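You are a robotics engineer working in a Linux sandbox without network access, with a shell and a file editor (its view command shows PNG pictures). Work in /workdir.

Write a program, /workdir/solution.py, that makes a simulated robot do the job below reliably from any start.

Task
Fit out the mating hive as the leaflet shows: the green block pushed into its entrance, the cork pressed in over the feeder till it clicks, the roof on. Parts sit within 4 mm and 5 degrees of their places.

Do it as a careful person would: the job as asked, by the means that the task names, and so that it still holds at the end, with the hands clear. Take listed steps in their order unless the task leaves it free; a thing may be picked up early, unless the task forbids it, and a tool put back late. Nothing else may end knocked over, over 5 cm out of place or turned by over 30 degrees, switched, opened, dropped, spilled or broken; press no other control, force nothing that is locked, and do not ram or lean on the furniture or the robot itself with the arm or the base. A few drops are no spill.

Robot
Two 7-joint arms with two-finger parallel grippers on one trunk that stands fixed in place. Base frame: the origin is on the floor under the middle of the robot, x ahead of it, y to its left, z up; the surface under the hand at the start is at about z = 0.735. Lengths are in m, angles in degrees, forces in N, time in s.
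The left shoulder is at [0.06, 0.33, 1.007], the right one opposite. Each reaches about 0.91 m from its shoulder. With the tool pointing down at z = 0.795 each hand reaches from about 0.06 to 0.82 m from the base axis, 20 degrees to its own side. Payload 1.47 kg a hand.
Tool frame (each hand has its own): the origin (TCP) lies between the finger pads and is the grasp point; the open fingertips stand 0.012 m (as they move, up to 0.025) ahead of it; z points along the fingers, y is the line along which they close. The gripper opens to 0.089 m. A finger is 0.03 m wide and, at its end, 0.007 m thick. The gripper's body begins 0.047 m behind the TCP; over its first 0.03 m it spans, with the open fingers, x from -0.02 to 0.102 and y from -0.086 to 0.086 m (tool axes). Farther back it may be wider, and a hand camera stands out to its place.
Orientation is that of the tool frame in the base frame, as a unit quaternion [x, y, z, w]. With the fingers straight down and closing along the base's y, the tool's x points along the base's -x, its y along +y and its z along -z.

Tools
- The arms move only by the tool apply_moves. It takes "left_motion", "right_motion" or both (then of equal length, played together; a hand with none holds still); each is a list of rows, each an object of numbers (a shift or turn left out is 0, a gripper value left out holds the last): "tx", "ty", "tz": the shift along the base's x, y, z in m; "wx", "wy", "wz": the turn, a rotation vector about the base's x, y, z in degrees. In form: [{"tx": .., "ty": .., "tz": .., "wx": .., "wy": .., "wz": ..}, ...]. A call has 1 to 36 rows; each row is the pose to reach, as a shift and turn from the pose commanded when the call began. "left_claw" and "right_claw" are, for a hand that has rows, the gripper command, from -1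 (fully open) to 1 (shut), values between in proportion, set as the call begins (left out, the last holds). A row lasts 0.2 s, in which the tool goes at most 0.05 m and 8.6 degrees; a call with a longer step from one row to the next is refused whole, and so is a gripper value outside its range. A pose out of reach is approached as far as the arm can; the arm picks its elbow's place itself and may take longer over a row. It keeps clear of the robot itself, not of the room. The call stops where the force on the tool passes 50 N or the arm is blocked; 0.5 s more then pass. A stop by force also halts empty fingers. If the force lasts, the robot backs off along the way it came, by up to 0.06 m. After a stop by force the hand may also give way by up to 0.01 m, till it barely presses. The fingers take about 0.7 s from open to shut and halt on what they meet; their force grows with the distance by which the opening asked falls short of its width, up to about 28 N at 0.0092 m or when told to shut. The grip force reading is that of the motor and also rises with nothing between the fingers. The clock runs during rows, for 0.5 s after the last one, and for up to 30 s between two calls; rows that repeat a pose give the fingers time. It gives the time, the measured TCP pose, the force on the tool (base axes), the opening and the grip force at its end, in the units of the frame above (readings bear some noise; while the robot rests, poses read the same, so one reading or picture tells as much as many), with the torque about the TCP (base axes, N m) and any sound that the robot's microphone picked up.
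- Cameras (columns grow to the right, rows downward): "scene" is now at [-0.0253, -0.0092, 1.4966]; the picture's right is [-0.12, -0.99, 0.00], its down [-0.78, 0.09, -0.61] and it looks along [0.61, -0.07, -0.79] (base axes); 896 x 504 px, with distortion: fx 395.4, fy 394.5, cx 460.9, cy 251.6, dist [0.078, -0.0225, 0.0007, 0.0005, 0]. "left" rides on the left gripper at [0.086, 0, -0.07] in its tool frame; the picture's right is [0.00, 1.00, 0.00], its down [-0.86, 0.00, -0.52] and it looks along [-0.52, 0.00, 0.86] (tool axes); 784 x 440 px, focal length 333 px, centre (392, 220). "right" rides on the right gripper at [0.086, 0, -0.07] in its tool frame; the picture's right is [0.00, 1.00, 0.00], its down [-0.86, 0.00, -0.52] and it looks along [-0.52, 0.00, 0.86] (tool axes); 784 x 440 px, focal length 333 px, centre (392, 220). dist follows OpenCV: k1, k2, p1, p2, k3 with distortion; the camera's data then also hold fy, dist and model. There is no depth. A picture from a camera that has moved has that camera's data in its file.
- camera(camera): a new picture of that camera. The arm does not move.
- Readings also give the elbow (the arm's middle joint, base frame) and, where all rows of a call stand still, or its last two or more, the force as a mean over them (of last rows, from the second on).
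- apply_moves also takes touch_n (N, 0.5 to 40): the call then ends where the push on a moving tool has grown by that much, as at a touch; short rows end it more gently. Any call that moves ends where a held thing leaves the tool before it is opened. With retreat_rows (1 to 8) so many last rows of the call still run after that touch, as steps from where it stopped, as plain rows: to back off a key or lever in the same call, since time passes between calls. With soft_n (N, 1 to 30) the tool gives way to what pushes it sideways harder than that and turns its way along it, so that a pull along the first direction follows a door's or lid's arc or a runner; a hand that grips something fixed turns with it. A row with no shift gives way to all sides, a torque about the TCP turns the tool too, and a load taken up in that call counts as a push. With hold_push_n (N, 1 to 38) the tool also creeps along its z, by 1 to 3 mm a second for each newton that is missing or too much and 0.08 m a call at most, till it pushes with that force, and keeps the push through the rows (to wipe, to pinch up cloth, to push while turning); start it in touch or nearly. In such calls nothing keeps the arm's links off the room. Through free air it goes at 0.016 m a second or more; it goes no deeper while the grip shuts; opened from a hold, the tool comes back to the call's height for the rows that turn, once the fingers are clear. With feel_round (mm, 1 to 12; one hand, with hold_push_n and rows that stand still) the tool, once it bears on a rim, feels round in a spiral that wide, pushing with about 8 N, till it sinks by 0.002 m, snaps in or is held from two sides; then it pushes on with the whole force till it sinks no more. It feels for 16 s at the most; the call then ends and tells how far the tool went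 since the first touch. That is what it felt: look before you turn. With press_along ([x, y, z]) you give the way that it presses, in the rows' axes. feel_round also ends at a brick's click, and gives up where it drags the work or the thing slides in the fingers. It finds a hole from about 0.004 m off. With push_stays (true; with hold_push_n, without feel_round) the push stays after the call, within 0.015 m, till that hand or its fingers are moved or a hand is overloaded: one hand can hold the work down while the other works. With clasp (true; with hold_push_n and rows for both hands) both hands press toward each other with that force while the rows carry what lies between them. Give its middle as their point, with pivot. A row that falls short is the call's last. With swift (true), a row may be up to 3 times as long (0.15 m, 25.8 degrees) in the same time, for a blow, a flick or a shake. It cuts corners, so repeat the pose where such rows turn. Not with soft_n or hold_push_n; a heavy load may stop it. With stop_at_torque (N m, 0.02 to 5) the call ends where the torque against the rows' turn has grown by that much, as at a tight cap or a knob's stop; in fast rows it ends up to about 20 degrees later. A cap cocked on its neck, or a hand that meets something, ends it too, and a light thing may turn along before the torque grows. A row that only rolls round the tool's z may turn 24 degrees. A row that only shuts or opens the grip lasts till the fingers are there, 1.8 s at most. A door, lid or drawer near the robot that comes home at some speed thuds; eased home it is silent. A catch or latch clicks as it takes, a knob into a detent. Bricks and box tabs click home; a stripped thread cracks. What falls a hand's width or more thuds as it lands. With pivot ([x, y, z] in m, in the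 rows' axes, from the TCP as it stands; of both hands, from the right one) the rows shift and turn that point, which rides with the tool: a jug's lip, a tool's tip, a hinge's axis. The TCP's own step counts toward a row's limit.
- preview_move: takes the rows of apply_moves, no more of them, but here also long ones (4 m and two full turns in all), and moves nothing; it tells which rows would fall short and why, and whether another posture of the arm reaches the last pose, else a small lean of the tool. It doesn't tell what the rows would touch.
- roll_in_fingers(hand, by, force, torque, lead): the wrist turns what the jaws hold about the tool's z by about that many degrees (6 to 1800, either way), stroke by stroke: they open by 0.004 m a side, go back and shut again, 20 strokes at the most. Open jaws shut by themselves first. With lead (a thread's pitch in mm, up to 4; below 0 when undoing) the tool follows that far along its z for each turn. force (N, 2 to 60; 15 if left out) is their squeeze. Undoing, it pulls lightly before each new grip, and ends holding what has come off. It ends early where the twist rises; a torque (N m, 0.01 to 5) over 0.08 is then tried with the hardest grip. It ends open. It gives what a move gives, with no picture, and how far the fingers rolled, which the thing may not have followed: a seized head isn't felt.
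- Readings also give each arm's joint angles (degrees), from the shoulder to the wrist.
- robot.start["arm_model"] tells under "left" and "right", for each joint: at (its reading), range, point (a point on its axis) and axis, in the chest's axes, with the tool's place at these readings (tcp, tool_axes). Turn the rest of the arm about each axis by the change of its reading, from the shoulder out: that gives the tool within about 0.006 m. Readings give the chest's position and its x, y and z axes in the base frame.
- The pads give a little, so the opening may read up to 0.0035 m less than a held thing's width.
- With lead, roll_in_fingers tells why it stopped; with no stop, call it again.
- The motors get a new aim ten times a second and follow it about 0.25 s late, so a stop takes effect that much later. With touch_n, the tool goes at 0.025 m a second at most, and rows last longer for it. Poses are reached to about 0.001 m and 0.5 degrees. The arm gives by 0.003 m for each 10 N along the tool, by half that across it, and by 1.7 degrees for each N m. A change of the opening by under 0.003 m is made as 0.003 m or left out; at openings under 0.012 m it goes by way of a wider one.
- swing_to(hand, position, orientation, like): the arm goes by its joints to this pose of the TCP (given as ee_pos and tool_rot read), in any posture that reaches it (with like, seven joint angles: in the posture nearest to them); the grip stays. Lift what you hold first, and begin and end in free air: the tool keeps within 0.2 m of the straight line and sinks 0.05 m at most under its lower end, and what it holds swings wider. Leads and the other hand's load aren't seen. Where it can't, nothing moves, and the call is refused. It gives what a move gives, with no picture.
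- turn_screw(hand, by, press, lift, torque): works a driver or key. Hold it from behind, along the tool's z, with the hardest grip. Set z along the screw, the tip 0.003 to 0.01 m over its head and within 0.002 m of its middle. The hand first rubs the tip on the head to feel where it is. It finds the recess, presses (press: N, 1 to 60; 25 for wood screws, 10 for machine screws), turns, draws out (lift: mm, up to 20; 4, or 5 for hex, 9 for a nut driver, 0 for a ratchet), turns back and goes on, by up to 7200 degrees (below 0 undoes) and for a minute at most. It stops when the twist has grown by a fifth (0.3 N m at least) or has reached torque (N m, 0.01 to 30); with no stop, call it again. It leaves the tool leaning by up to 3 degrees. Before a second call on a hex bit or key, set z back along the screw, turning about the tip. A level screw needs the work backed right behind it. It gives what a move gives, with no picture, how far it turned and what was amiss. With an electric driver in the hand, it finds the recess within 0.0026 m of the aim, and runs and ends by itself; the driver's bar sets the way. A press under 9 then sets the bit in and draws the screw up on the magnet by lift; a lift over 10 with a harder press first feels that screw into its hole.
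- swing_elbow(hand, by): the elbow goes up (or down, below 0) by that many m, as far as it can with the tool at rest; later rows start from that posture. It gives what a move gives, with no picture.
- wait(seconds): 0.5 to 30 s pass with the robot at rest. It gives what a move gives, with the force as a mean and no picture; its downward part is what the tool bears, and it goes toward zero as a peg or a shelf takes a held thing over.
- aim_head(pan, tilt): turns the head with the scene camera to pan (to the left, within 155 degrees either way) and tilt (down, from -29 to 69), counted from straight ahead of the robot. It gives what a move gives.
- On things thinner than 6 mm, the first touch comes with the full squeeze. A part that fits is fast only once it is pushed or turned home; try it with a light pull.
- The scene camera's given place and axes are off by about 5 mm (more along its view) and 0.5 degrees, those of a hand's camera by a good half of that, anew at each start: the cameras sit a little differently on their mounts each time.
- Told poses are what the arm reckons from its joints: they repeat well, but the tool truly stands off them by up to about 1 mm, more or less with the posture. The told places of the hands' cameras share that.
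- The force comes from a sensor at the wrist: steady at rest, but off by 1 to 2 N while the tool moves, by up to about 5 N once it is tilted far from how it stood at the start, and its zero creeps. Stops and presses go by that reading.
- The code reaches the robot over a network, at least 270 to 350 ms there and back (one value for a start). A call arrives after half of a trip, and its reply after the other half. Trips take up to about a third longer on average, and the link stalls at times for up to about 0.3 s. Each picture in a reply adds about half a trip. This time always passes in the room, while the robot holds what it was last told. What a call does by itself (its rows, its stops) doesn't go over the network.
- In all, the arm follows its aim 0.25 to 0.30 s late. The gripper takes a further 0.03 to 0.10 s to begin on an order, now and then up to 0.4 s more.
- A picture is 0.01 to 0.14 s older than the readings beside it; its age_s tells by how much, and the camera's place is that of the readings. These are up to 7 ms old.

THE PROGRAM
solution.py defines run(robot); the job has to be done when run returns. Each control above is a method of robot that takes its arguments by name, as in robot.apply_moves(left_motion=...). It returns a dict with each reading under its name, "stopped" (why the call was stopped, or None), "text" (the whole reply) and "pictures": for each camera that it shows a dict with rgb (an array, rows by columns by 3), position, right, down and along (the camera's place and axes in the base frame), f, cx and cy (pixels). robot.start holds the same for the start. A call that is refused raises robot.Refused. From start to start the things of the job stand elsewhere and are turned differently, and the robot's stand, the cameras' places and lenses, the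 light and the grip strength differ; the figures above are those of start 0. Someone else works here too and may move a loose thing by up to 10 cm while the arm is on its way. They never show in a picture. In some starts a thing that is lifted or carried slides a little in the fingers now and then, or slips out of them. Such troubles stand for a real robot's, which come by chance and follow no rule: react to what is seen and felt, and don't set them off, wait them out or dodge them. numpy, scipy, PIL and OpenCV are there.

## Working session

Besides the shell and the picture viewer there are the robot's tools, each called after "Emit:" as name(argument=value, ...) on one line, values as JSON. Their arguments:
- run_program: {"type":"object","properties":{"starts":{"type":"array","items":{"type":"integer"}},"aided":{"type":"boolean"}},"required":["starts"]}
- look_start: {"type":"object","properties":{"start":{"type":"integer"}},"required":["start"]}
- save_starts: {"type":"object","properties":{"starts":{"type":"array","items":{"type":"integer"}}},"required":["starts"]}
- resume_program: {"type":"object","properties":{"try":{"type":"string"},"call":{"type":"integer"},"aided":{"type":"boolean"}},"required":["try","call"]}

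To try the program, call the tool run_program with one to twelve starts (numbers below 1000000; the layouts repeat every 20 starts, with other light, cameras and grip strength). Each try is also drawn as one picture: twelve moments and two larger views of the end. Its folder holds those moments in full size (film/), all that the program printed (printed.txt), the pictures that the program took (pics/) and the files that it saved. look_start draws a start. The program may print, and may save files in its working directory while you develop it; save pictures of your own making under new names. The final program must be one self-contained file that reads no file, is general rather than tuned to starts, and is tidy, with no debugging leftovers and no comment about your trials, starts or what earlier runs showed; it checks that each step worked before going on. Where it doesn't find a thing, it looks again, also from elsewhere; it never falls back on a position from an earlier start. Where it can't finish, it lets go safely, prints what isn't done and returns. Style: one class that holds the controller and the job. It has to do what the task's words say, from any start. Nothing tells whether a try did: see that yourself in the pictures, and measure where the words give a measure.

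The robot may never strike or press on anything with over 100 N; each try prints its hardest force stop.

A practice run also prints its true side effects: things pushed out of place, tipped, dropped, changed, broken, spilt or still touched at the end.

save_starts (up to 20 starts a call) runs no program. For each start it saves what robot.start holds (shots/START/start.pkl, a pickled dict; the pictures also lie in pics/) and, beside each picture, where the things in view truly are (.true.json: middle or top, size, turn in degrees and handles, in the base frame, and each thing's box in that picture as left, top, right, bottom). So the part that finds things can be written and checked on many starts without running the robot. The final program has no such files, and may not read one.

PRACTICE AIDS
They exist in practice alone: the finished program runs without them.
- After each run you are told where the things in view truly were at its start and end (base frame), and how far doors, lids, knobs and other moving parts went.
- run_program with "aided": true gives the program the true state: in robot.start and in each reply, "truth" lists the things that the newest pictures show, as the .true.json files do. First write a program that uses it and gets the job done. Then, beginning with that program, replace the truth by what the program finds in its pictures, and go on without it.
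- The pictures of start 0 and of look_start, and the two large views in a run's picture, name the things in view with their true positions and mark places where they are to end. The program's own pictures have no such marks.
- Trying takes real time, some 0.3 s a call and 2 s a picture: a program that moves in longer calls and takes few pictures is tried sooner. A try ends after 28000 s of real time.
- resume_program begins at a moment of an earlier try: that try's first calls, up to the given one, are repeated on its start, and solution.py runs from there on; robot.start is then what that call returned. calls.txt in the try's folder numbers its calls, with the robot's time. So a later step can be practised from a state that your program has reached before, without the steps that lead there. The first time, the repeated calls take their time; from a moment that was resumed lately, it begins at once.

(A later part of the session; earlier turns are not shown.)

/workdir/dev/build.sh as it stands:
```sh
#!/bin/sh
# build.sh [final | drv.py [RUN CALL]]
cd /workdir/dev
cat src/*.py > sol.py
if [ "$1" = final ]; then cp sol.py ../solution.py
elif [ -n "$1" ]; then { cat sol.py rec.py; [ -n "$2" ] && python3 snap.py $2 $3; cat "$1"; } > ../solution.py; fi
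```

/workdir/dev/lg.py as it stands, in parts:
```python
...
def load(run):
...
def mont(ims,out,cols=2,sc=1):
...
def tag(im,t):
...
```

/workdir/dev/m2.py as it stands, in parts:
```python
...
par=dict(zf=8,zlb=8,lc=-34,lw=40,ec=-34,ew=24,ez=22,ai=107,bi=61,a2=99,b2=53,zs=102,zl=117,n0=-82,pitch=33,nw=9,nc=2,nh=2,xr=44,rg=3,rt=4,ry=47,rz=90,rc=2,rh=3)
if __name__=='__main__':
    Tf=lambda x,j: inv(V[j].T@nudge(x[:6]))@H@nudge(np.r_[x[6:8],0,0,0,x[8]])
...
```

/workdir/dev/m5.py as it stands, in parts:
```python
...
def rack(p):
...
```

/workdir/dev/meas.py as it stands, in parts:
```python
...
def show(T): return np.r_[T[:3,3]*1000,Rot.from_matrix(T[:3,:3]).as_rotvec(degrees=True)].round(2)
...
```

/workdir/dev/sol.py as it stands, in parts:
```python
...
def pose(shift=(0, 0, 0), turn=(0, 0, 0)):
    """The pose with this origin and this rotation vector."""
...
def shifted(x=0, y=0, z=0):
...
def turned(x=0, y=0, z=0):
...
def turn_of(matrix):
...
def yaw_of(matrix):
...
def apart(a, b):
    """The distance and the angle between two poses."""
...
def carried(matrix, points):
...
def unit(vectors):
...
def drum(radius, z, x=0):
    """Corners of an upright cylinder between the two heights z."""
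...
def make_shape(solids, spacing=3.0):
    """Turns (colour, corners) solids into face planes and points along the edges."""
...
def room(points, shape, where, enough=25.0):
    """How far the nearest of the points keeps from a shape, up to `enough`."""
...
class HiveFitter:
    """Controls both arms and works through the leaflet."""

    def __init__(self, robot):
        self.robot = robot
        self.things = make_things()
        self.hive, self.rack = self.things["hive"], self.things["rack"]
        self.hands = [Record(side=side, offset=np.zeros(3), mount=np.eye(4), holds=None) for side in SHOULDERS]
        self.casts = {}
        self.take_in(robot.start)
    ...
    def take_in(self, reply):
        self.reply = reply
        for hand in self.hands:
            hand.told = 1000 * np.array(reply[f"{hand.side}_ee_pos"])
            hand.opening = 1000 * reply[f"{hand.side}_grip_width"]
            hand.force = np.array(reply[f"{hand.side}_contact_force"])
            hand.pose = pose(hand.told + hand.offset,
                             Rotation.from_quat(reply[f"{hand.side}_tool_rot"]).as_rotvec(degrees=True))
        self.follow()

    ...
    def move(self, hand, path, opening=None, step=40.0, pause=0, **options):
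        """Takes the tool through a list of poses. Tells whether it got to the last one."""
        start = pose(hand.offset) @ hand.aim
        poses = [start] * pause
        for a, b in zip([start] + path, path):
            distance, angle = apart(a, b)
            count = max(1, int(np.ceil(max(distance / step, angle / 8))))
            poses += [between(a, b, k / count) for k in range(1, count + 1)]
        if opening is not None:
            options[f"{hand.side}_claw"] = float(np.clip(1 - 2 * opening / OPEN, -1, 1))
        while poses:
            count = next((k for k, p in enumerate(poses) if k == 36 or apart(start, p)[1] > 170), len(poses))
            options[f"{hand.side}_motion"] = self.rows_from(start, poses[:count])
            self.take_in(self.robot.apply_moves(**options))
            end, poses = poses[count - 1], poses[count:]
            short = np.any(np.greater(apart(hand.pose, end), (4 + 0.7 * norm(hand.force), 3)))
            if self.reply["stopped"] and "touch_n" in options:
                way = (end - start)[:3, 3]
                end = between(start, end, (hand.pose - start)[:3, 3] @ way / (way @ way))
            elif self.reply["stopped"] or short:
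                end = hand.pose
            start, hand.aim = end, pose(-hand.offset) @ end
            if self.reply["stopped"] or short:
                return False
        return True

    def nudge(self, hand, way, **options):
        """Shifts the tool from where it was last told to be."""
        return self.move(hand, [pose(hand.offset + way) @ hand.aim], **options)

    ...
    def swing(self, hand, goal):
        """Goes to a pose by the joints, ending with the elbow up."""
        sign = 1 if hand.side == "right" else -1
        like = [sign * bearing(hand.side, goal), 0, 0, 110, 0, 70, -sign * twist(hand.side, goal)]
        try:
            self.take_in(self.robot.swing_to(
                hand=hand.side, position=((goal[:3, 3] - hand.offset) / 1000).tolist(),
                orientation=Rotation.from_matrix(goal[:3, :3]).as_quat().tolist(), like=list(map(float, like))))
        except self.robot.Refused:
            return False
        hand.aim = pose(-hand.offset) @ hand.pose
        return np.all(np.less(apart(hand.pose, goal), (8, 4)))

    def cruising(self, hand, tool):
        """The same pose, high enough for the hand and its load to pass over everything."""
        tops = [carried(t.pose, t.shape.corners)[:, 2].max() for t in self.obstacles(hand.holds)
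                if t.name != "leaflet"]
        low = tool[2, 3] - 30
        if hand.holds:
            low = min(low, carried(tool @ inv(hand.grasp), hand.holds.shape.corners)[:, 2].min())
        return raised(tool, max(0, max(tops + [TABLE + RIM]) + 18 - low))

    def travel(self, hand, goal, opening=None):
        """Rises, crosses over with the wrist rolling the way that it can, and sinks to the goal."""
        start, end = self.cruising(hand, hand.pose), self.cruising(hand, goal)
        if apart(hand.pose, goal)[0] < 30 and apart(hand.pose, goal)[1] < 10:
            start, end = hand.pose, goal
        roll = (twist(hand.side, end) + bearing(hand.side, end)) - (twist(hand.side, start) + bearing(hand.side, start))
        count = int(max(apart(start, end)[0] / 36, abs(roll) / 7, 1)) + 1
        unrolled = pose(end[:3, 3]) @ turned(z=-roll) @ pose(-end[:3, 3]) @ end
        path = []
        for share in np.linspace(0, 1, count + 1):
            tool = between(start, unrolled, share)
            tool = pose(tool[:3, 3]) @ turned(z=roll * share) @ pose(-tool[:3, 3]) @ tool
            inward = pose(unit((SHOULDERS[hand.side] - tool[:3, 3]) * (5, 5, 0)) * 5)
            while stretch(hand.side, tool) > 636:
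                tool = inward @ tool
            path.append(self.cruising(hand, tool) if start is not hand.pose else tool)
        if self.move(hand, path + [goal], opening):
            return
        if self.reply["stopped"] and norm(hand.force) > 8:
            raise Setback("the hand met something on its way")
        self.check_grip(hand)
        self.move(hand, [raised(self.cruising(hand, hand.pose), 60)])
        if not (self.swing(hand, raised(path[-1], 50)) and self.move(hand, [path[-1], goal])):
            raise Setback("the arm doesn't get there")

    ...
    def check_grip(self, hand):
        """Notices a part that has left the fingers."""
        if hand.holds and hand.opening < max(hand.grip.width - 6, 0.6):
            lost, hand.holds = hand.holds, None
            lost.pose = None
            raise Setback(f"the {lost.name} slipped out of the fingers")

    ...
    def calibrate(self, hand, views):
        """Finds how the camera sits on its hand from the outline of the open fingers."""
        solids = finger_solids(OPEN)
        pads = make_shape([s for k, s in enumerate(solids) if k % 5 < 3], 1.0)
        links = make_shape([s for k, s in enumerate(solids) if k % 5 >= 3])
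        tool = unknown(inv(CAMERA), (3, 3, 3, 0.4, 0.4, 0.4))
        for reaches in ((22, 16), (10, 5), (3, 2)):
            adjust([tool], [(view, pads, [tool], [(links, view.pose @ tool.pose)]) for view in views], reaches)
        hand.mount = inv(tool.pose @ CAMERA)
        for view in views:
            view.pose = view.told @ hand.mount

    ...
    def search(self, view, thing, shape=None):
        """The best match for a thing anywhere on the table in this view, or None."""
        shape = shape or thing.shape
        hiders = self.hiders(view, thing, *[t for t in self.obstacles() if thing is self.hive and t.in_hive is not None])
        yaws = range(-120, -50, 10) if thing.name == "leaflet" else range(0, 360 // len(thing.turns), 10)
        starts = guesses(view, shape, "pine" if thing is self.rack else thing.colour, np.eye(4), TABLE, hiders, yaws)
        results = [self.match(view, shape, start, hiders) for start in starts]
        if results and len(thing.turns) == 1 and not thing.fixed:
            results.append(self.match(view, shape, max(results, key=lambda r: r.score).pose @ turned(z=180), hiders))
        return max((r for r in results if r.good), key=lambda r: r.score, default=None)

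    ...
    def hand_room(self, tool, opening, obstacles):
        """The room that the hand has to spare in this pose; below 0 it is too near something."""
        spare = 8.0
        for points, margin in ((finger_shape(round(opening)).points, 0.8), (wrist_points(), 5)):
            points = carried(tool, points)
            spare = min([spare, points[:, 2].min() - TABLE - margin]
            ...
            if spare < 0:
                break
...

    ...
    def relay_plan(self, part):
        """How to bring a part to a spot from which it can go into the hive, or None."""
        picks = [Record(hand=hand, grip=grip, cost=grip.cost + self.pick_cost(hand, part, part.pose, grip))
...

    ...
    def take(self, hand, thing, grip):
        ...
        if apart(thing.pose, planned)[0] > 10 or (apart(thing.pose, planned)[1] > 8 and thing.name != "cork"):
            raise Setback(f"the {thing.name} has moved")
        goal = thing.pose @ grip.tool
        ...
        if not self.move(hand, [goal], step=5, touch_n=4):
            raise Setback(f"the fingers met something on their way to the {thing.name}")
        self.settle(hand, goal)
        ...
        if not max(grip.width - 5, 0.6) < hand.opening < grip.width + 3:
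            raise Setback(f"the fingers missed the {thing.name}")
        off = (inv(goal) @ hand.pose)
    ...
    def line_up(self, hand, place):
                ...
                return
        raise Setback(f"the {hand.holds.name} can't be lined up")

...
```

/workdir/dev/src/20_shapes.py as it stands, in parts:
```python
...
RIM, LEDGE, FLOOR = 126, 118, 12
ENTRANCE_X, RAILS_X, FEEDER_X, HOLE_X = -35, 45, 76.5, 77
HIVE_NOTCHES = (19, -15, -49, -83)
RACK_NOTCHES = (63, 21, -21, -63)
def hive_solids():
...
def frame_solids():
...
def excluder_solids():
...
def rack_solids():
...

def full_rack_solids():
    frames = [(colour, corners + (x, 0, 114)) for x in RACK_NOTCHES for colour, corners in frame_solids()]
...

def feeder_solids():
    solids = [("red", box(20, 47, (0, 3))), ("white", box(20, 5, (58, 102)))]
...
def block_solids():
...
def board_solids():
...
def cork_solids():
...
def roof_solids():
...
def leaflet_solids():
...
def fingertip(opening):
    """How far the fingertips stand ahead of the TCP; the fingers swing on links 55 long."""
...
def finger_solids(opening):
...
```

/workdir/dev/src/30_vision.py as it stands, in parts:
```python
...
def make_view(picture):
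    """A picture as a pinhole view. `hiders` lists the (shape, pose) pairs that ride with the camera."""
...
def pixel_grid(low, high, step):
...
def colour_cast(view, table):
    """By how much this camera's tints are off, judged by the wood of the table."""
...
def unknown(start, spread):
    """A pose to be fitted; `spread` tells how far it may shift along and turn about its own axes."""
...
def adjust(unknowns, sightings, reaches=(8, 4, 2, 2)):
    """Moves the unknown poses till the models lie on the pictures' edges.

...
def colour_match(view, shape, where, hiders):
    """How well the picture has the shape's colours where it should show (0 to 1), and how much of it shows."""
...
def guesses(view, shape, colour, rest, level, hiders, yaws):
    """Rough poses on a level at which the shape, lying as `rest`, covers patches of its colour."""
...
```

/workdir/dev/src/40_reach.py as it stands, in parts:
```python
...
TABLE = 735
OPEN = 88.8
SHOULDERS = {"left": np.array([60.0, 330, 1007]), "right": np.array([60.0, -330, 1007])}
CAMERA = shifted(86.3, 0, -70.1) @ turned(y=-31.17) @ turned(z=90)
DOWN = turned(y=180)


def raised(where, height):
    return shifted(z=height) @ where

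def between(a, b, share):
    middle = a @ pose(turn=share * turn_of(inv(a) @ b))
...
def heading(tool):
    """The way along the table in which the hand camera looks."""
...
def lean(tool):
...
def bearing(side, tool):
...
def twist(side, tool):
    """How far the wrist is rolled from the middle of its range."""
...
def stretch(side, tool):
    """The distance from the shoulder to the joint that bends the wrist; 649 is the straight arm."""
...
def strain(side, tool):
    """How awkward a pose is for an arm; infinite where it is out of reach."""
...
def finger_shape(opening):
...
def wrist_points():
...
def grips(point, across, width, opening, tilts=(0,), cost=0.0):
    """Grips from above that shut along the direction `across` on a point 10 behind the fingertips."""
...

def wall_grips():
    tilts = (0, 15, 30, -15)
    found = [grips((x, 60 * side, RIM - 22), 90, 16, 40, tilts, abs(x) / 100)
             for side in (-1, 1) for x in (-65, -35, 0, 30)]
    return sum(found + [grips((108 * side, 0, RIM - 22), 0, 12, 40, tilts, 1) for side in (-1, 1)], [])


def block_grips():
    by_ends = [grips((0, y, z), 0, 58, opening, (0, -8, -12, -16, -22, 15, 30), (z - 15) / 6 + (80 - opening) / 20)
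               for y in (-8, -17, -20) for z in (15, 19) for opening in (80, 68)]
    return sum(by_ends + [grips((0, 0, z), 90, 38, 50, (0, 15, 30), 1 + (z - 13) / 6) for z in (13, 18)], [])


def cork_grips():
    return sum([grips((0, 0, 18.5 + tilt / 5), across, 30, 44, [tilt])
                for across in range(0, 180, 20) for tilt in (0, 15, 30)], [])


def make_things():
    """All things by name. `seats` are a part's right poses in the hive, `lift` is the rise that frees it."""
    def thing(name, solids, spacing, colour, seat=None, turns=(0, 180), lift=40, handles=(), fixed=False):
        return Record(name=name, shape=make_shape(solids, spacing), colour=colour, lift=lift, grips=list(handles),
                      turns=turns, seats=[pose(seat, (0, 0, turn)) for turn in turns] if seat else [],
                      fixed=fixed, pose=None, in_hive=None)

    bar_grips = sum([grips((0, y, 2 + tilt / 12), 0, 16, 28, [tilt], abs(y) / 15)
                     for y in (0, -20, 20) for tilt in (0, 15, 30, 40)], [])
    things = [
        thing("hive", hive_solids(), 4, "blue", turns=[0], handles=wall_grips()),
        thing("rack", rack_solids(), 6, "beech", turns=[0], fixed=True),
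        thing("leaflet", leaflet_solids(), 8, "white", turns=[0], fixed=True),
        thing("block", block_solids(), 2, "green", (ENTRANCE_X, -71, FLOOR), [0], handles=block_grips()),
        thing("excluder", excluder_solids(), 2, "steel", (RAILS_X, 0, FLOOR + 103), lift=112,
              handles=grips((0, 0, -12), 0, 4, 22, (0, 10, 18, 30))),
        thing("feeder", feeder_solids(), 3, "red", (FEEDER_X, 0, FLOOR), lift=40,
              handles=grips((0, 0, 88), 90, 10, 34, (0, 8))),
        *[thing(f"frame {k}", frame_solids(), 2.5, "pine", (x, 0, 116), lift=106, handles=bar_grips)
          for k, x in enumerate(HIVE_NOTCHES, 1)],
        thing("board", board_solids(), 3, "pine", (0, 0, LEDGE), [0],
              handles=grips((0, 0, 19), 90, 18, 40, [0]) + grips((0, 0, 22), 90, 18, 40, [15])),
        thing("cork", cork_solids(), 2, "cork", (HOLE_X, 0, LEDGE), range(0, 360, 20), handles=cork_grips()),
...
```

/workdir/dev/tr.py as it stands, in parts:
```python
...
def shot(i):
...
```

```bash
cd /workdir/runs; for d in 007* 008* 009* 010* 011* 012*; do echo == $d; sed -n '9,$p' $d/printed.txt | grep -v "^   \(see\|held\|grip\|line\)" | cut -c1-130; done
```

```text
== 007_start0
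block 31.1 ('left', np.float64(2.5), False, 12, 4)
   lower [ 0.38 -0.68  2.13] [0.2 0.1 0.3] stopped in row 5 (left hand): the force on the tool changed by as much as was asked; th
[-34.2 -92.7  11.1]
   push 0 [-34.1 -78.8  11.1] [-1.1 -1.4  3. ] [ 0.5  0.7 -0. ] [ 0.   0.2 -0. ] 58.0 16.1
   push 1 [-34.7 -75.1  11.2] [-0.5 -1.5  3.5] [ 0.2  0.9 -0. ] [ 0.   0.1 -0.1] 58.0 16.1
      TRUE [-35.  -76.2  23. ] [0.61, -0.225, 0.798] -85.0 0 0
   push 2 [-34.5 -72.4  11.1] [-0.2 -1.3  3.2] [0.1 3.9 0.2] [-0.2 -0.7 -0.1] 58.0 16.1
   push 3 [-33.9 -71.4  11.3] [-1.7 -4.4  4.6] [0.1 6.2 0.1] [ 0.6 -1.8  0.2] 58.0 16.1
      TRUE [-34.7 -71.7  23. ] [0.608, -0.226, 0.798] -86.0 0 0
   push 4 [-33.5 -71.6  11.3] [-4.6 -9.5  6.1] [-0.2  9.8 -0.1] [ 1.  -2.2  0.6] 58.0 16.1
   push 5 [-32.5 -71.4  11.2] [ -5.8 -13.9   5.9] [ 0.9 13.5 -0. ] [ 2.3 -2.7  1.2] 58.0 16.1
      TRUE [-33.6 -70.8  22. ] [0.608, -0.227, 0.799] -86.0 0 0
   push 6 [-31.5 -71.4  11.1] [ -6.  -18.3   8.8] [ 1.2 16.2  0.9] [ 3.2 -2.9  1.9] 58.0 16.1
   push 7 [-30.8 -71.   11.4] [ -9.2 -23.1   9.3] [ 2.6 20.8  1.1] [ 3.7 -3.4  2.7] 58.0 16.1
      TRUE [-34.6 -70.7  23. ] [0.608, -0.229, 0.799] -86.0 1 1
   push 8 [-28.9 -70.5  11.8] [-10.  -26.8  10.3] [ 3.9 24.6  1.3] [ 5.6 -3.4  3.6] 58.0 16.1
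   push 9 [-28.2 -70.1  11.6] [-11.5 -30.9  11. ] [ 4.2 28.   1.2] [ 6.1 -3.8  4.5] 58.0 16.1
      TRUE [-33.6 -69.8  22. ] [0.608, -0.231, 0.8] -86.0 2 2
   push 10 [-27.3 -69.3  12.3] [-11.7 -34.6  10.8] [ 5.1 31.3  1.4] [ 6.  -4.2  5. ] 58.0 16.1
      TRUE [-34.4 -69.2  21. ] [0.608, -0.232, 0.801] -85.0 2 2
[-2.  -0.7  2.5] [ 3.9  1.1 -2.6]
      TRUE [-34.7 -72.2  23. ] [0.609, -0.225, 0.798] -85.0 0 0
      TRUE [-34.7 -72.2  23. ] [0.609, -0.225, 0.798] -85.0 0 0
== 007_start12
block 30.8 ('left', np.float64(2.4), False, 15, -38)
the hive isn't where it was
Traceback (most recent call last):
  File "solution.py", line 1185, in run
    try: robot.job=X(robot); robot.job.run()
                             ~~~~~~~~~~~~~^^
  File "solution.py", line 1106, in run
    self.install(part)
    ~~~~~~~~~~~~^^^^^^
  File "solution.py", line 1095, in install
    (self.push_block if part.name == "block" else self.insert)(plan.hand, plan.seat)
    ~~~~~~~~~~~~~~~~~~~~~~~~~~~~~~~~~~~~~~~~~~~~~~~~~~~~~~~~~~^^^^^^^^^^^^^^^^^^^^^^
  File "solution.py", line 1164, in push_block
    self.take(holder, self.hive, self.hold_plan(holder).grip)
    ~~~~~~~~~^^^^^^^^^^^^^^^^^^^^^^^^^^^^^^^^^^^^^^^^^^^^^^^^
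  File "solution.py", line 970, in take
    raise Setback(f"the {thing.name} isn't where it was")
RuntimeError: the hive isn't where it was
== 007_start18
block 30.4 ('left', np.float64(1.7), False, 8, 53)
   lower [ 0.12 -0.74  1.6 ] [0.2 0.3 0.8] stopped in row 5 (left hand): the force on the tool changed by as much as was asked; th
[-34.4 -92.9  10.6]
   push 0 [-34.  -78.2  12.1] [ 1.5 -2.9  4.7] [-0.5  5.4  0.2] [ 0.3  1.1 -1. ] 58.0 16.0
   push 1 [-33.9 -76.8  12. ] [ 0.9 -4.4  3.6] [-0.1  4.3  0.3] [ 0.5  1.1 -0.9] 58.0 16.0
      TRUE [-34.  -79.4  24. ] [0.461, -0.133, 0.798] -89.0 0 1
   push 2 [-33.1 -75.   12.2] [-3.3 -7.3  4.3] [0.7 7.1 0.2] [ 1.   0.8 -0.9] 58.0 16.0
   push 3 [-33.5 -72.3  12.8] [-1.2 -8.4  6.4] [0.6 9.3 0.6] [ 1.2  0.1 -1.9] 58.0 16.0
      TRUE [-33.9 -73.4  25. ] [0.46, -0.134, 0.798] -89.0 0 0
   push 4 [-33.  -71.3  12.8] [ -3.  -11.6   6.3] [ 0.3 12.5  0.3] [ 1.8 -0.3 -1.3] 58.0 16.0
   push 5 [-32.2 -70.9  13. ] [ -5.  -17.    9.5] [ 1.2 15.8  0.6] [ 2.8 -0.6 -1.5] 58.0 16.0
      TRUE [-33.9 -71.4  25. ] [0.459, -0.135, 0.798] -89.0 0 0
   push 6 [-31.5 -70.1  13. ] [ -3.2 -20.1   9.9] [ 0.2 19.2  0.4] [ 3.8 -1.2 -1.1] 58.0 16.0
   push 7 [-31.1 -70.   13. ] [ -5.  -24.2  11.5] [ 0.9 22.2  0.4] [ 4.3 -1.3 -1. ] 58.0 16.0
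      TRUE [-33.9 -70.4  25. ] [0.459, -0.136, 0.798] -89.0 0 0
   push 8 [-30.7 -69.9  13.2] [ -6.3 -28.5  11.9] [ 1.7 24.6  0.4] [ 4.9 -1.7 -0.4] 58.0 16.0
   push 9 [-30.2 -69.7  13.4] [ -7.6 -31.3  11.2] [ 3.9 27.8  0.1] [ 5.3 -1.5  0.1] 58.0 16.0
      TRUE [-33.9 -70.4  24. ] [0.459, -0.137, 0.799] -89.0 1 0
   push 10 [-28.6 -68.9  13.7] [ -9.  -35.2  14.2] [ 5.1 30.9  0.3] [ 6.1 -1.8  1.1] 58.0 16.0
      TRUE [-33.9 -70.4  24. ] [0.459, -0.138, 0.799] -89.0 1 1
[-6.  -0.1  5.8] [ 6.6 -0.1  0.1]
      TRUE [-33.9 -72.4  23. ] [0.46, -0.132, 0.798] -89.0 0 0
      TRUE [-32.9 -72.4  23. ] [0.46, -0.132, 0.798] -89.0 0 0
== 007_start19
block 31.5 ('left', np.float64(1.7), False, 8, -58)
the hive isn't where it was
Traceback (most recent call last):
  File "solution.py", line 1185, in run
    try: robot.job=X(robot); robot.job.run()
                             ~~~~~~~~~~~~~^^
  File "solution.py", line 1106, in run
    self.install(part)
    ~~~~~~~~~~~~^^^^^^
  File "solution.py", line 1095, in install
    (self.push_block if part.name == "block" else self.insert)(plan.hand, plan.seat)
    ~~~~~~~~~~~~~~~~~~~~~~~~~~~~~~~~~~~~~~~~~~~~~~~~~~~~~~~~~~^^^^^^^^^^^^^^^^^^^^^^
  File "solution.py", line 1164, in push_block
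    self.take(holder, self.hive, self.hold_plan(holder).grip)
    ~~~~~~~~~^^^^^^^^^^^^^^^^^^^^^^^^^^^^^^^^^^^^^^^^^^^^^^^^
  File "solution.py", line 970, in take
    raise Setback(f"the {thing.name} isn't where it was")
RuntimeError: the hive isn't where it was
== 007_start3
block 29.8 ('left', np.float64(2.4), False, 15, -20)
   lower [0.73 0.12 2.33] [ 0.4 -0.3  0.4] stopped in row 5 (left hand): the force on the tool changed by as much as was asked; th
[-35.1 -92.4  11.2]
   push 0 [-34.4 -78.4  11. ] [ 0.1 -0.8  2.6] [ 0.2  0.6 -0. ] [ 0.   0.1 -0. ] 58.0 16.1
   push 1 [-34.6 -75.5  10.9] [-0.  -0.9  2.6] [ 0.4 -0.8  0.8] [ 0.   0.1 -0. ] 58.0 16.1
      TRUE [-34.9 -74.2  23. ] [0.582, -0.171, 0.798] -83.0 0 0
   push 2 [-34.5 -72.9  11. ] [-1.2 -2.3  4.5] [-0.3  4.3 -0.2] [ 0.  -0.8 -0.1] 58.0 16.1
   push 3 [-33.8 -72.9  11.1] [-2.3 -7.5  5.9] [-0.1  7.6 -0. ] [ 0.7 -0.9  0.8] 58.0 16.1
      TRUE [-34.5 -71.2  23. ] [0.581, -0.172, 0.798] -83.0 0 0
   push 4 [-33.3 -73.2  11.1] [ -4.9 -11.5   8.5] [ 0.6  9.5 -0.1] [ 1.6 -1.6  1.1] 58.0 16.1
   push 5 [-32.9 -73.   11.1] [ -4.7 -15.1   7.5] [ 0.7 12.   0.9] [ 2.1 -2.1  1.9] 58.0 16.1
      TRUE [-34.5 -70.7  22. ] [0.58, -0.173, 0.799] -84.0 1 1
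   push 6 [-32.7 -72.9  10.9] [ -6.  -18.8   8.8] [ 1.  15.4  1.7] [ 2.5 -2.3  2.5] 58.0 16.1
   push 7 [-32.6 -71.6  10.6] [ -6.4 -20.9   9.3] [ 1.1 16.9  3.2] [ 2.6 -2.9  3.8] 58.0 16.1
      TRUE [-33.5 -70.8  22. ] [0.58, -0.173, 0.8] -84.0 1 1
   push 8 [-32.9 -68.9   9.5] [ -7.  -21.4   8.5] [ 1.  19.3  4.1] [ 2.9 -3.7  5.1] 58.0 16.1
   push 9 [-32.7 -66.7   8.9] [ -6.4 -21.    6.5] [ 1.6 21.3  5.3] [ 2.9 -4.4  5.8] 58.0 16.1
      TRUE [-33.4 -69.8  21. ] [0.579, -0.173, 0.801] -84.0 2 2
   push 10 [-32.  -66.6   8.8] [ -9.6 -26.1  10.7] [ 1.6 23.7  5.5] [ 3.7 -4.7  6.4] 58.0 16.1
   push 11 [-31.5 -66.5   8.9] [-10.9 -31.3  11.4] [ 2.6 27.   6. ] [ 4.3 -5.4  7.3] 58.0 16.1
      TRUE [-34.4 -69.7  21. ] [0.579, -0.175, 0.802] -84.0 2 2
   push 12 [-30.6 -66.    9.1] [-11.2 -34.3  11.6] [ 2.7 30.4  6.3] [ 5.1 -5.8  7.8] 58.0 16.1
      TRUE [-34.3 -68.7  21. ] [0.579, -0.176, 0.802] -84.0 3 3
[-1.8 -2.2  0.2] [ 2.3  0.3 -0.2]
      TRUE [-34.6 -72.2  23. ] [0.582, -0.171, 0.798] -83.0 0 0
      TRUE [-34.5 -71.2  23. ] [0.582, -0.171, 0.798] -83.0 0 0
== 007_start4
block 30.1 ('left', np.float64(2.4), False, 8, -18)
   lower [ 0.31 -0.37  2.21] [-0.4 -0.3  0.2] stopped in row 5 (left hand): the force on the tool changed by as much as was asked;
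[-34.5 -92.7  11.2]
   push 0 [-34.  -78.5  11.3] [ 0.3 -2.8  3. ] [ 0.1  3.7 -0. ] [ 0.4  0.8 -1.1] 58.0 16.1
   push 1 [-34.5 -74.4  11.8] [ 0.6 -1.   2.7] [-0.5  2.9 -0.1] [ 0.4  0.7 -1.5] 58.0 16.1
      TRUE [-34.6 -76.1  24. ] [0.579, -0.254, 0.798] -99.0 0 1
   push 2 [-33.9 -71.7  11.9] [ 0.5 -5.6  5.4] [0.1 3.7 0.1] [ 0.5 -0.7 -1.9] 58.0 16.1
   push 3 [-33.2 -70.7  12.1] [-2.1 -9.9  7.1] [0.7 8.9 0.1] [ 1.8 -0.2 -1.7] 58.0 16.1
      TRUE [-34.3 -72.   24. ] [0.578, -0.255, 0.798] -99.0 0 1
   push 4 [-32.  -69.7  12.4] [ -4.2 -15.3   9.2] [ 1.1 13.  -0. ] [ 2.9 -0.3 -0.9] 58.0 16.1
   push 5 [-30.9 -69.   12.8] [ -5.9 -20.4  11.5] [ 1.1 17.7 -0. ] [ 3.7 -0.3  0.2] 58.0 16.1
      TRUE [-33.5 -70.9  24. ] [0.578, -0.257, 0.799] -99.0 1 1
   push 6 [-30.1 -68.5  12.9] [ -5.5 -23.2  12.1] [ 1.7 19.9  0. ] [ 4.3 -0.1  0.8] 58.0 16.1
   push 7 [-29.2 -67.3  13.2] [ -7.5 -27.6  14.2] [ 1.9 24.4 -0.2] [ 5.5 -0.   1.6] 58.0 16.1
      TRUE [-33.6 -69.9  23. ] [0.579, -0.259, 0.8] -99.0 1 1
   push 8 [-27.1 -66.3  13.4] [ -5.8 -31.9  14.9] [ 3.  29.2 -3.1] [7.4 0.2 2.7] 58.0 16.1
   push 9 [-26.4 -65.8  13.8] [ -9.  -38.1  17.8] [ 3.5 32.5 -2.2] [7.9 0.1 3.2] 58.0 16.1
      TRUE [-33.6 -69.9  23. ] [0.579, -0.262, 0.801] -99.0 2 2
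      TRUE [-33.6 -69.9  23. ] [0.579, -0.262, 0.801] -99.0 2 2
[-3.9 -2.7  6.8] [ 4.6 -0.3 -2.5]
      TRUE [-34.  -80.1  23. ] [0.578, -0.254, 0.798] -99.0 0 0
      TRUE [-34.  -80.1  23. ] [0.578, -0.254, 0.798] -99.0 0 0
== 008*
== 009*
== 010*
== 011*
== 012*sed: can't read 008*/printed.txt: No such file or directory
sed: can't read 009*/printed.txt: No such file or directory
sed: can't read 010*/printed.txt: No such file or directory
sed: can't read 011*/printed.txt: No such file or directory
sed: can't read 012*/printed.txt: No such file or directory
```

```bash
cd /workdir/dev
python3 - <<'E'
from lg import *
from PIL import Image
ims=[tag(np.array(Image.open(f'/workdir/shots/{i}/pics/000_scene.png').convert('RGB'))[20:420,130:780],i) for i in (15,16,8,13,2,11,14,1,3)]
mont(ims,'a.png',3)
from tr import *
for i in (15,16,8,13,2,11,14,1):
    d,P=shot(i);print(i,' '.join(f"{k}({T[0,3]:.0f},{T[1,3]:.0f},{yaw_of(T):.0f})" for k,T in P.items() if k[:3] not in('fra','exc')))
E
```

```text
15 hive(521,-203,89) feeder(324,189,36) block(324,-56,74) board(333,-222,100) roof(419,-492,-8) cork(412,21,-171) rack(530,81,-90)
16 hive(577,-135,-180) feeder(407,288,-8) block(499,283,11) board(360,-193,-91) roof(538,-484,78) cork(473,168,-89) rack(580,131,-90)
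8 hive(539,-100,-82) feeder(668,305,122) block(379,146,43) board(326,-168,-98) roof(481,-454,-143) cork(336,40,-8) rack(530,181,-90)
13 hive(565,-97,-97) feeder(604,366,47) block(395,26,26) board(374,-186,-88) roof(591,-459,90) cork(353,136,-40) rack(580,181,-90)
2 hive(548,-157,98) feeder(368,252,-90) block(356,132,-27) board(365,-84,-92) roof(491,-459,17) cork(625,34,-79) rack(580,231,-90)
11 hive(536,-230,91) feeder(446,212,45) block(437,89,148) board(385,-260,-92) roof(521,-559,-133) cork(460,17,174) rack(580,81,-90)
14 hive(494,-183,80) feeder(360,267,-119) block(407,129,-56) board(325,-178,-92) roof(597,-549,-169) cork(588,3,171) leaflet(757,-101,-93) rack(530,181,-90)
1 hive(538,-165,-97) feeder(375,103,-157) block(565,6,-20) board(332,-162,-95) roof(484,-431,0) cork(450,1,114) leaflet(742,-68,-90) rack(530,181,-90)
```

View /workdir/pics/a.png

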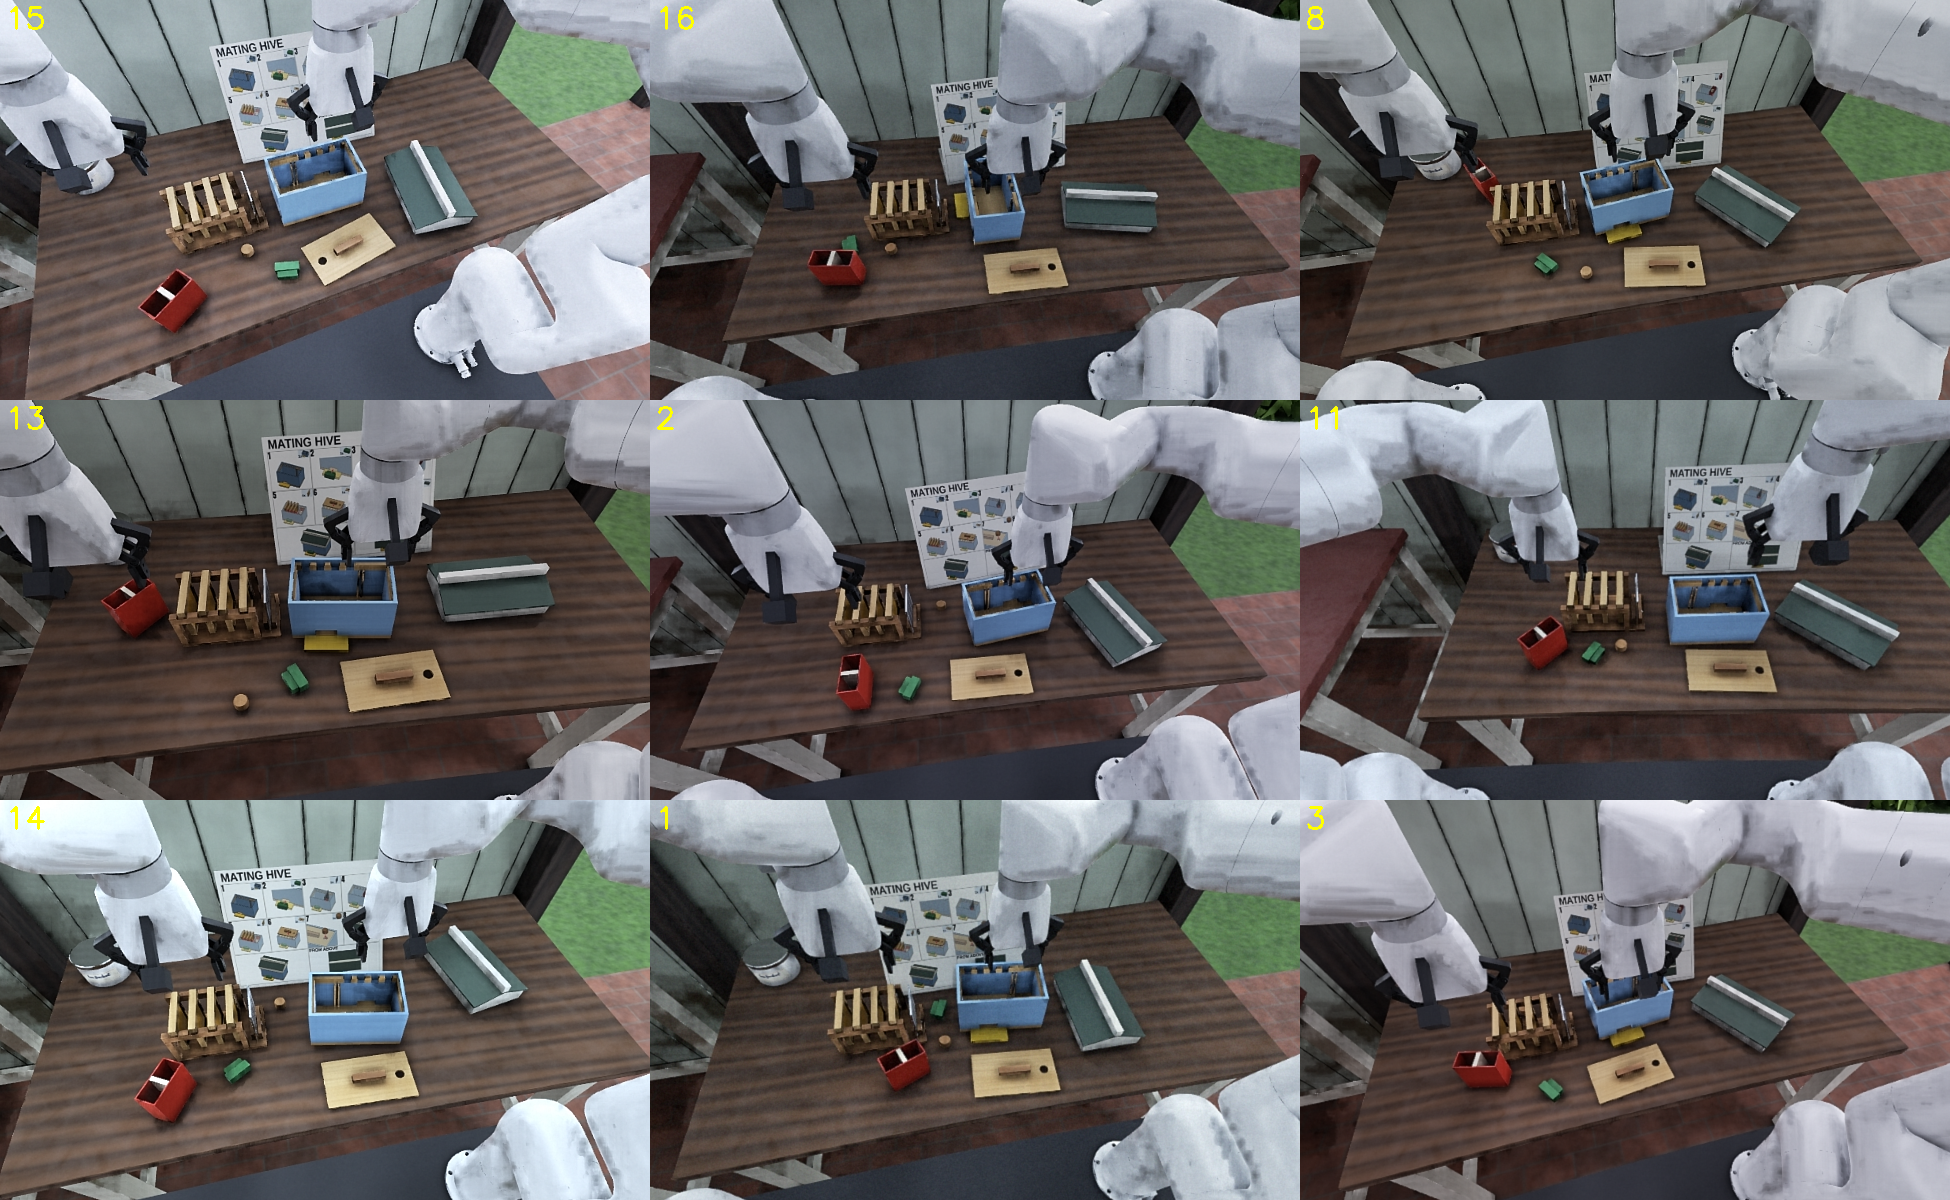

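```bash
cd /workdir/dev; export OMP_NUM_THREADS=1 OPENBLAS_NUM_THREADS=1; cp -r src src_v1
python3 - <<'E'
p='src/20_shapes.py';s=open(p).read()
a=s.index("def full_rack_solids");b=s.index("def feeder_solids")
s=s[:a]+s[b:]
open(p,'w').write(s)
p='src/40_reach.py';s=open(p).read()
a=s.index("def wall_grips")
s=s[:a]+'''def wall_grips():
    tilts = (0, 15, 30, -15)
    found = [grips((x, 60 * side, RIM - 22), 90, 16, 40, tilts, abs(x) / 100)
             for side in (-1, 1) for x in (-65, -30, 0, 30)]
    return sum(found + [grips((108 * side, 0, RIM - 22), 0, 12, 40, tilts, 1) for side in (-1, 1)], [])


def block_grips():
    by_ends = [grips((0, y, z), 0, 58, opening, (0, -8, -12, -16, -22, 15, 30), (z - 15) / 6 + (80 - opening) / 20)
               for y in (-8, -17, -20) for z in (15, 19) for opening in (80, 68)]
    return sum(by_ends + [grips((0, 0, z), 90, 38, 50, (0, 15, 30), 1 + (z - 13) / 6) for z in (13, 18)], [])


def frame_grips():
    return sum([grips((0, y, 2 + tilt / 12), 0, 16, 28, [tilt], abs(y) / 15)
                for y in (0, -20, 20) for tilt in (0, 15, 30, 40)], [])


def cork_grips():
    return sum([grips((0, 0, 18.5 + tilt / 5), across, 30, 44, [tilt])
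                for across in range(0, 180, 20) for tilt in (0, 15, 30)], [])


def make_things():
    """All things by name, the parts in the leaflet's order.

    `seats` are a part's right poses in the hive and `turns` the yaws at which it looks the same.
    A thing that sits in another has that as its `base`, and its pose there as its `place`.
    `aside` is how far the hand has to move sideways to see past the part.
    """
    def thing(name, solids, spacing, colour, handles=(), seat=None, turns=(0,), aside=0):
        return Record(name=name, solids=solids, shape=make_shape(solids, spacing), colour=colour, grips=handles,
                      turns=turns, seats=[pose(seat, (0, 0, turn)) for turn in turns] if seat else [],
                      aside=aside, pose=None, base=None, place=None)

    things = {item.name: item for item in [
        thing("hive", hive_solids(), 4, "blue", wall_grips()),
        thing("rack", rack_solids(), 6, "pine"),
        thing("leaflet", leaflet_solids(), 8, "white"),
        thing("block", block_solids(), 2, "green", block_grips(), (ENTRANCE_X, -71.2, FLOOR)),
        thing("excluder", excluder_solids(), 2, "steel", grips((0, 0, -12), 0, 4, 22, (0, 10, 18, 30)),
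              (RAILS_X, 0, FLOOR + 103), (0, 180)),
        thing("feeder", feeder_solids(), 3, "red", grips((0, 0, 88), 90, 10, 34, (0, 8)),
              (FEEDER_X, 0, FLOOR), (0, 180)),
        *[thing(f"frame {k}", frame_solids(), 2.5, "pine", frame_grips(), (x, 0, 116), (0, 180))
          for k, x in enumerate(HIVE_NOTCHES, 1)],
        thing("board", board_solids(), 3, "pine", grips((0, 0, 19), 90, 18, 40) + grips((0, 0, 22), 90, 18, 40, [15]),
              (0, 0, LEDGE), aside=90),
        thing("cork", cork_solids(), 2, "cork", cork_grips(), (HOLE_X, 0, LEDGE), range(0, 360, 20)),
        thing("roof", roof_solids(), 5, "felt",
              grips((0, 0, 75), 90, 18, 44) + grips((0, 0, 78), 90, 18, 44, (-15, 15)),
              (0, 0, RIM - 14), (0, 180), aside=130)]}
    for name, place in RACK_PLACES.items():
        things[name].base, things[name].place = things["rack"], place
    return things


'''
s=s.replace('''DOWN = turned(y=180)
''','''DOWN = turned(y=180)
RACK_PLACES = {"excluder": shifted(109, 0, 113),
               **{f"frame {k}": shifted(x, 0, 114) for k, x in enumerate(RACK_NOTCHES, 1)}}
''')
s=s.replace('''def between(a''','''def spun(where, angle):
    """A pose turned about the vertical through its own origin."""
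    return pose(where[:3, 3], (0, 0, angle)) @ pose(-where[:3, 3]) @ where


def near(a, b, distance, angle):
    return bool(np.all(np.less(apart(a, b), (distance, angle))))


def between(a''')
open(p,'w').write(s)
E
cat > src/50_job.py <<'E'
# ---------------------------------------------------------------- the job

Setback = RuntimeError
STANDING = (30, 30, 0.5, 0.08, 0.08, 10)
# Rounds of views straight down: the camera's x, its way out from the middle of the table, and its heading.
OVERVIEWS = ([(470, 265, 0), (580, 265, -20)], [(500, 0, -20), (680, 150, -10)], [(380, 480, 20), (600, 480, 10)])
FEELING = ((0, 0), (0, 0), (0, 1.2), (0, -1.2), (1.2, 0), (-1.2, 0))


class HiveFitter:
    """Controls both arms and works through the leaflet."""

    def __init__(self, robot):
        self.robot = robot
        self.things = make_things()
        self.parts = [thing for thing in self.things.values() if thing.seats]
        self.hive, self.rack, self.leaflet = (self.things[name] for name in ("hive", "rack", "leaflet"))
        self.hands = [Record(side=side, out=out, offset=np.zeros(3), mount=np.eye(4), holds=None)
                      for side, out in (("left", 1), ("right", -1))]
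        self.casts = {}
        self.ground = None
        self.take_in(robot.start)
        for hand in self.hands:
            hand.aim = hand.pose

    # ---- readings and motion

    def take_in(self, reply):
        """Notes a reply's readings. A hand's `offset` brings them in line with its camera's pose."""
        self.reply = reply
        for hand in self.hands:
            hand.told = 1000 * np.array(reply[f"{hand.side}_ee_pos"])
            hand.opening = 1000 * reply[f"{hand.side}_grip_width"]
            hand.force = np.array(reply[f"{hand.side}_contact_force"])
            hand.pose = pose(hand.told + hand.offset,
                             Rotation.from_quat(reply[f"{hand.side}_tool_rot"]).as_rotvec(degrees=True))
        self.follow()

    def follow(self):
        """Lets held things go with their hand, and the others with what they sit in."""
        for hand in self.hands:
            if hand.holds:
                hand.holds.pose = hand.pose @ inv(hand.grasp)
        for thing in self.parts:
            if thing.base:
                thing.pose = None if thing.base.pose is None else thing.base.pose @ thing.place

    def other(self, hand):
        return self.hands[hand is self.hands[0]]

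    def holder(self, thing):
        return next((hand for hand in self.hands if hand.holds is thing), None)

    def move(self, hand, path, opening=None, step=40.0, pause=0, **options):
        """Takes the tool through a list of poses. Tells whether it got to the last one."""
        start = pose(hand.offset) @ hand.aim
        poses = [start] * pause
        for a, b in zip([start] + path, path):
            distance, angle = apart(a, b)
            count = max(1, int(np.ceil(max(distance / step, angle / 8))))
            poses += [between(a, b, k / count) for k in range(1, count + 1)]
        if opening is not None:
            options[f"{hand.side}_claw"] = float(np.clip(1 - 2 * opening / OPEN, -1, 1))
        arrived = True
        while poses and arrived:
            count = next((k for k, p in enumerate(poses) if k == 36 or apart(start, p)[1] > 170), len(poses))
            rows = [np.r_[(p - start)[:3, 3] / 1000, turn_of(p @ inv(start))].tolist() for p in poses[:count]]
            options[f"{hand.side}_motion"] = [dict(zip(("tx", "ty", "tz", "wx", "wy", "wz"), row)) for row in rows]
            self.take_in(self.robot.apply_moves(**options))
            end, poses = poses[count - 1], poses[count:]
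            arrived = not self.reply["stopped"] and near(hand.pose, end, 5 + norm(hand.force), 3 + norm(hand.force) / 8)
            if self.reply["stopped"] and "touch_n" in options:
                way = (end - start)[:3, 3]
                end = between(start, end, (hand.pose - start)[:3, 3] @ way / (way @ way + 1e-9))
            elif not arrived:
                end = hand.pose
            start, hand.aim = end, pose(-hand.offset) @ end
            self.check_grip(hand)
        return arrived

    def nudge(self, hand, way, **options):
        """Shifts the tool from where it was last told to be."""
        return self.move(hand, [pose(hand.offset + way) @ hand.aim], **options)

    def set_fingers(self, hand, opening):
        self.move(hand, [], opening, pause=1)

    def sink(self, hand, goal, touch=4.0, step=5.0):
        """Goes gently to a pose. Tells whether it got there without touching anything."""
        return self.move(hand, [goal], step=step, touch_n=touch)

    def swing(self, hand, goal):
        """Goes to a pose by the joints, ending with the elbow up."""
        like = [-hand.out * bearing(hand.side, goal), 0, 0, 110, 0, 70, hand.out * twist(hand.side, goal)]
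        try:
            self.take_in(self.robot.swing_to(
                hand=hand.side, position=((goal[:3, 3] - hand.offset) / 1000).tolist(),
                orientation=Rotation.from_matrix(goal[:3, :3]).as_quat().tolist(), like=list(map(float, like))))
        except self.robot.Refused:
            return False
        hand.aim = pose(-hand.offset) @ hand.pose
        return near(hand.pose, goal, 8, 4)

    def cruising(self, tool, load=None, grasp=None):
        """The same pose, high enough for the hand and its load to pass over everything."""
        tops = [carried(t.pose, t.shape.corners)[:, 2].max() for t in self.obstacles(load, self.leaflet)]
        low = tool[2, 3] - 28
        if load:
            low = min(low, carried(tool @ inv(grasp), load.shape.corners)[:, 2].min())
        return raised(tool, max(0, max(tops + [TABLE + RIM]) + 15 - low))

    def above(self, hand, tool):
        return self.cruising(tool, hand.holds, hand.holds and hand.grasp)

    def rise(self, hand):
        goal = self.above(hand, pose(hand.offset) @ hand.aim)
        if goal[2, 3] > hand.pose[2, 3] + 2:
            self.move(hand, [goal], step=20)

    def travel(self, hand, goal, opening=None):
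        """Rises, crosses over with the wrist rolling the way that it can, and sinks to the goal."""
        self.rise(hand)
        start, end = self.above(hand, hand.pose), self.above(hand, goal)
        roll = np.diff([twist(hand.side, tool) + bearing(hand.side, tool) for tool in (start, end)])[0]
        path = []
        for share in np.linspace(0, 1, int(max(apart(start, end)[0] / 36, abs(roll) / 7)) + 2)[1:-1]:
            tool = self.above(hand, spun(between(start, spun(end, -roll), share), roll * share))
            inward = pose(5 * unit((SHOULDERS[hand.side] - tool[:3, 3]) * (1, 1, 0)))
            while stretch(hand.side, tool) > 636:
                tool = inward @ tool
            path.append(tool)
        if not self.move(hand, path + [end], opening):
            if norm(hand.force) > 8:
                raise Setback("the hand met something on its way")
            self.nudge(hand, (0, 0, 60))
            if not (self.swing(hand, raised(end, 50)) and self.move(hand, [end])):
                raise Setback("the arm doesn't get there")
        if end[2, 3] > goal[2, 3] + 0.3 and not self.sink(hand, goal):
            raise Setback("the hand met something on its way down")

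    def park(self, hand):
        """Takes an empty hand out of the way; a loaded one waits low over the table."""
        if hand.holds:
            rest = self.above(hand, pose(SHOULDERS[hand.side] * (0, 1, 0) + (400, 0, TABLE)) @ turned(z=180) @ DOWN)
        else:
            rest = shifted(330, 530 * hand.out, 1080) @ turned(z=180) @ DOWN
        if not near(hand.pose, rest, 20, 20):
            self.travel(hand, rest, None if hand.holds else OPEN)

    def check_grip(self, hand):
        """Notices a thing that has left the fingers."""
        if hand.holds and hand.opening < max(hand.grip.width - 6, 0.6):
            lost, hand.holds = hand.holds, None
            lost.pose = None
            raise Setback(f"the {lost.name} slipped out of the fingers")

    # ---- seeing

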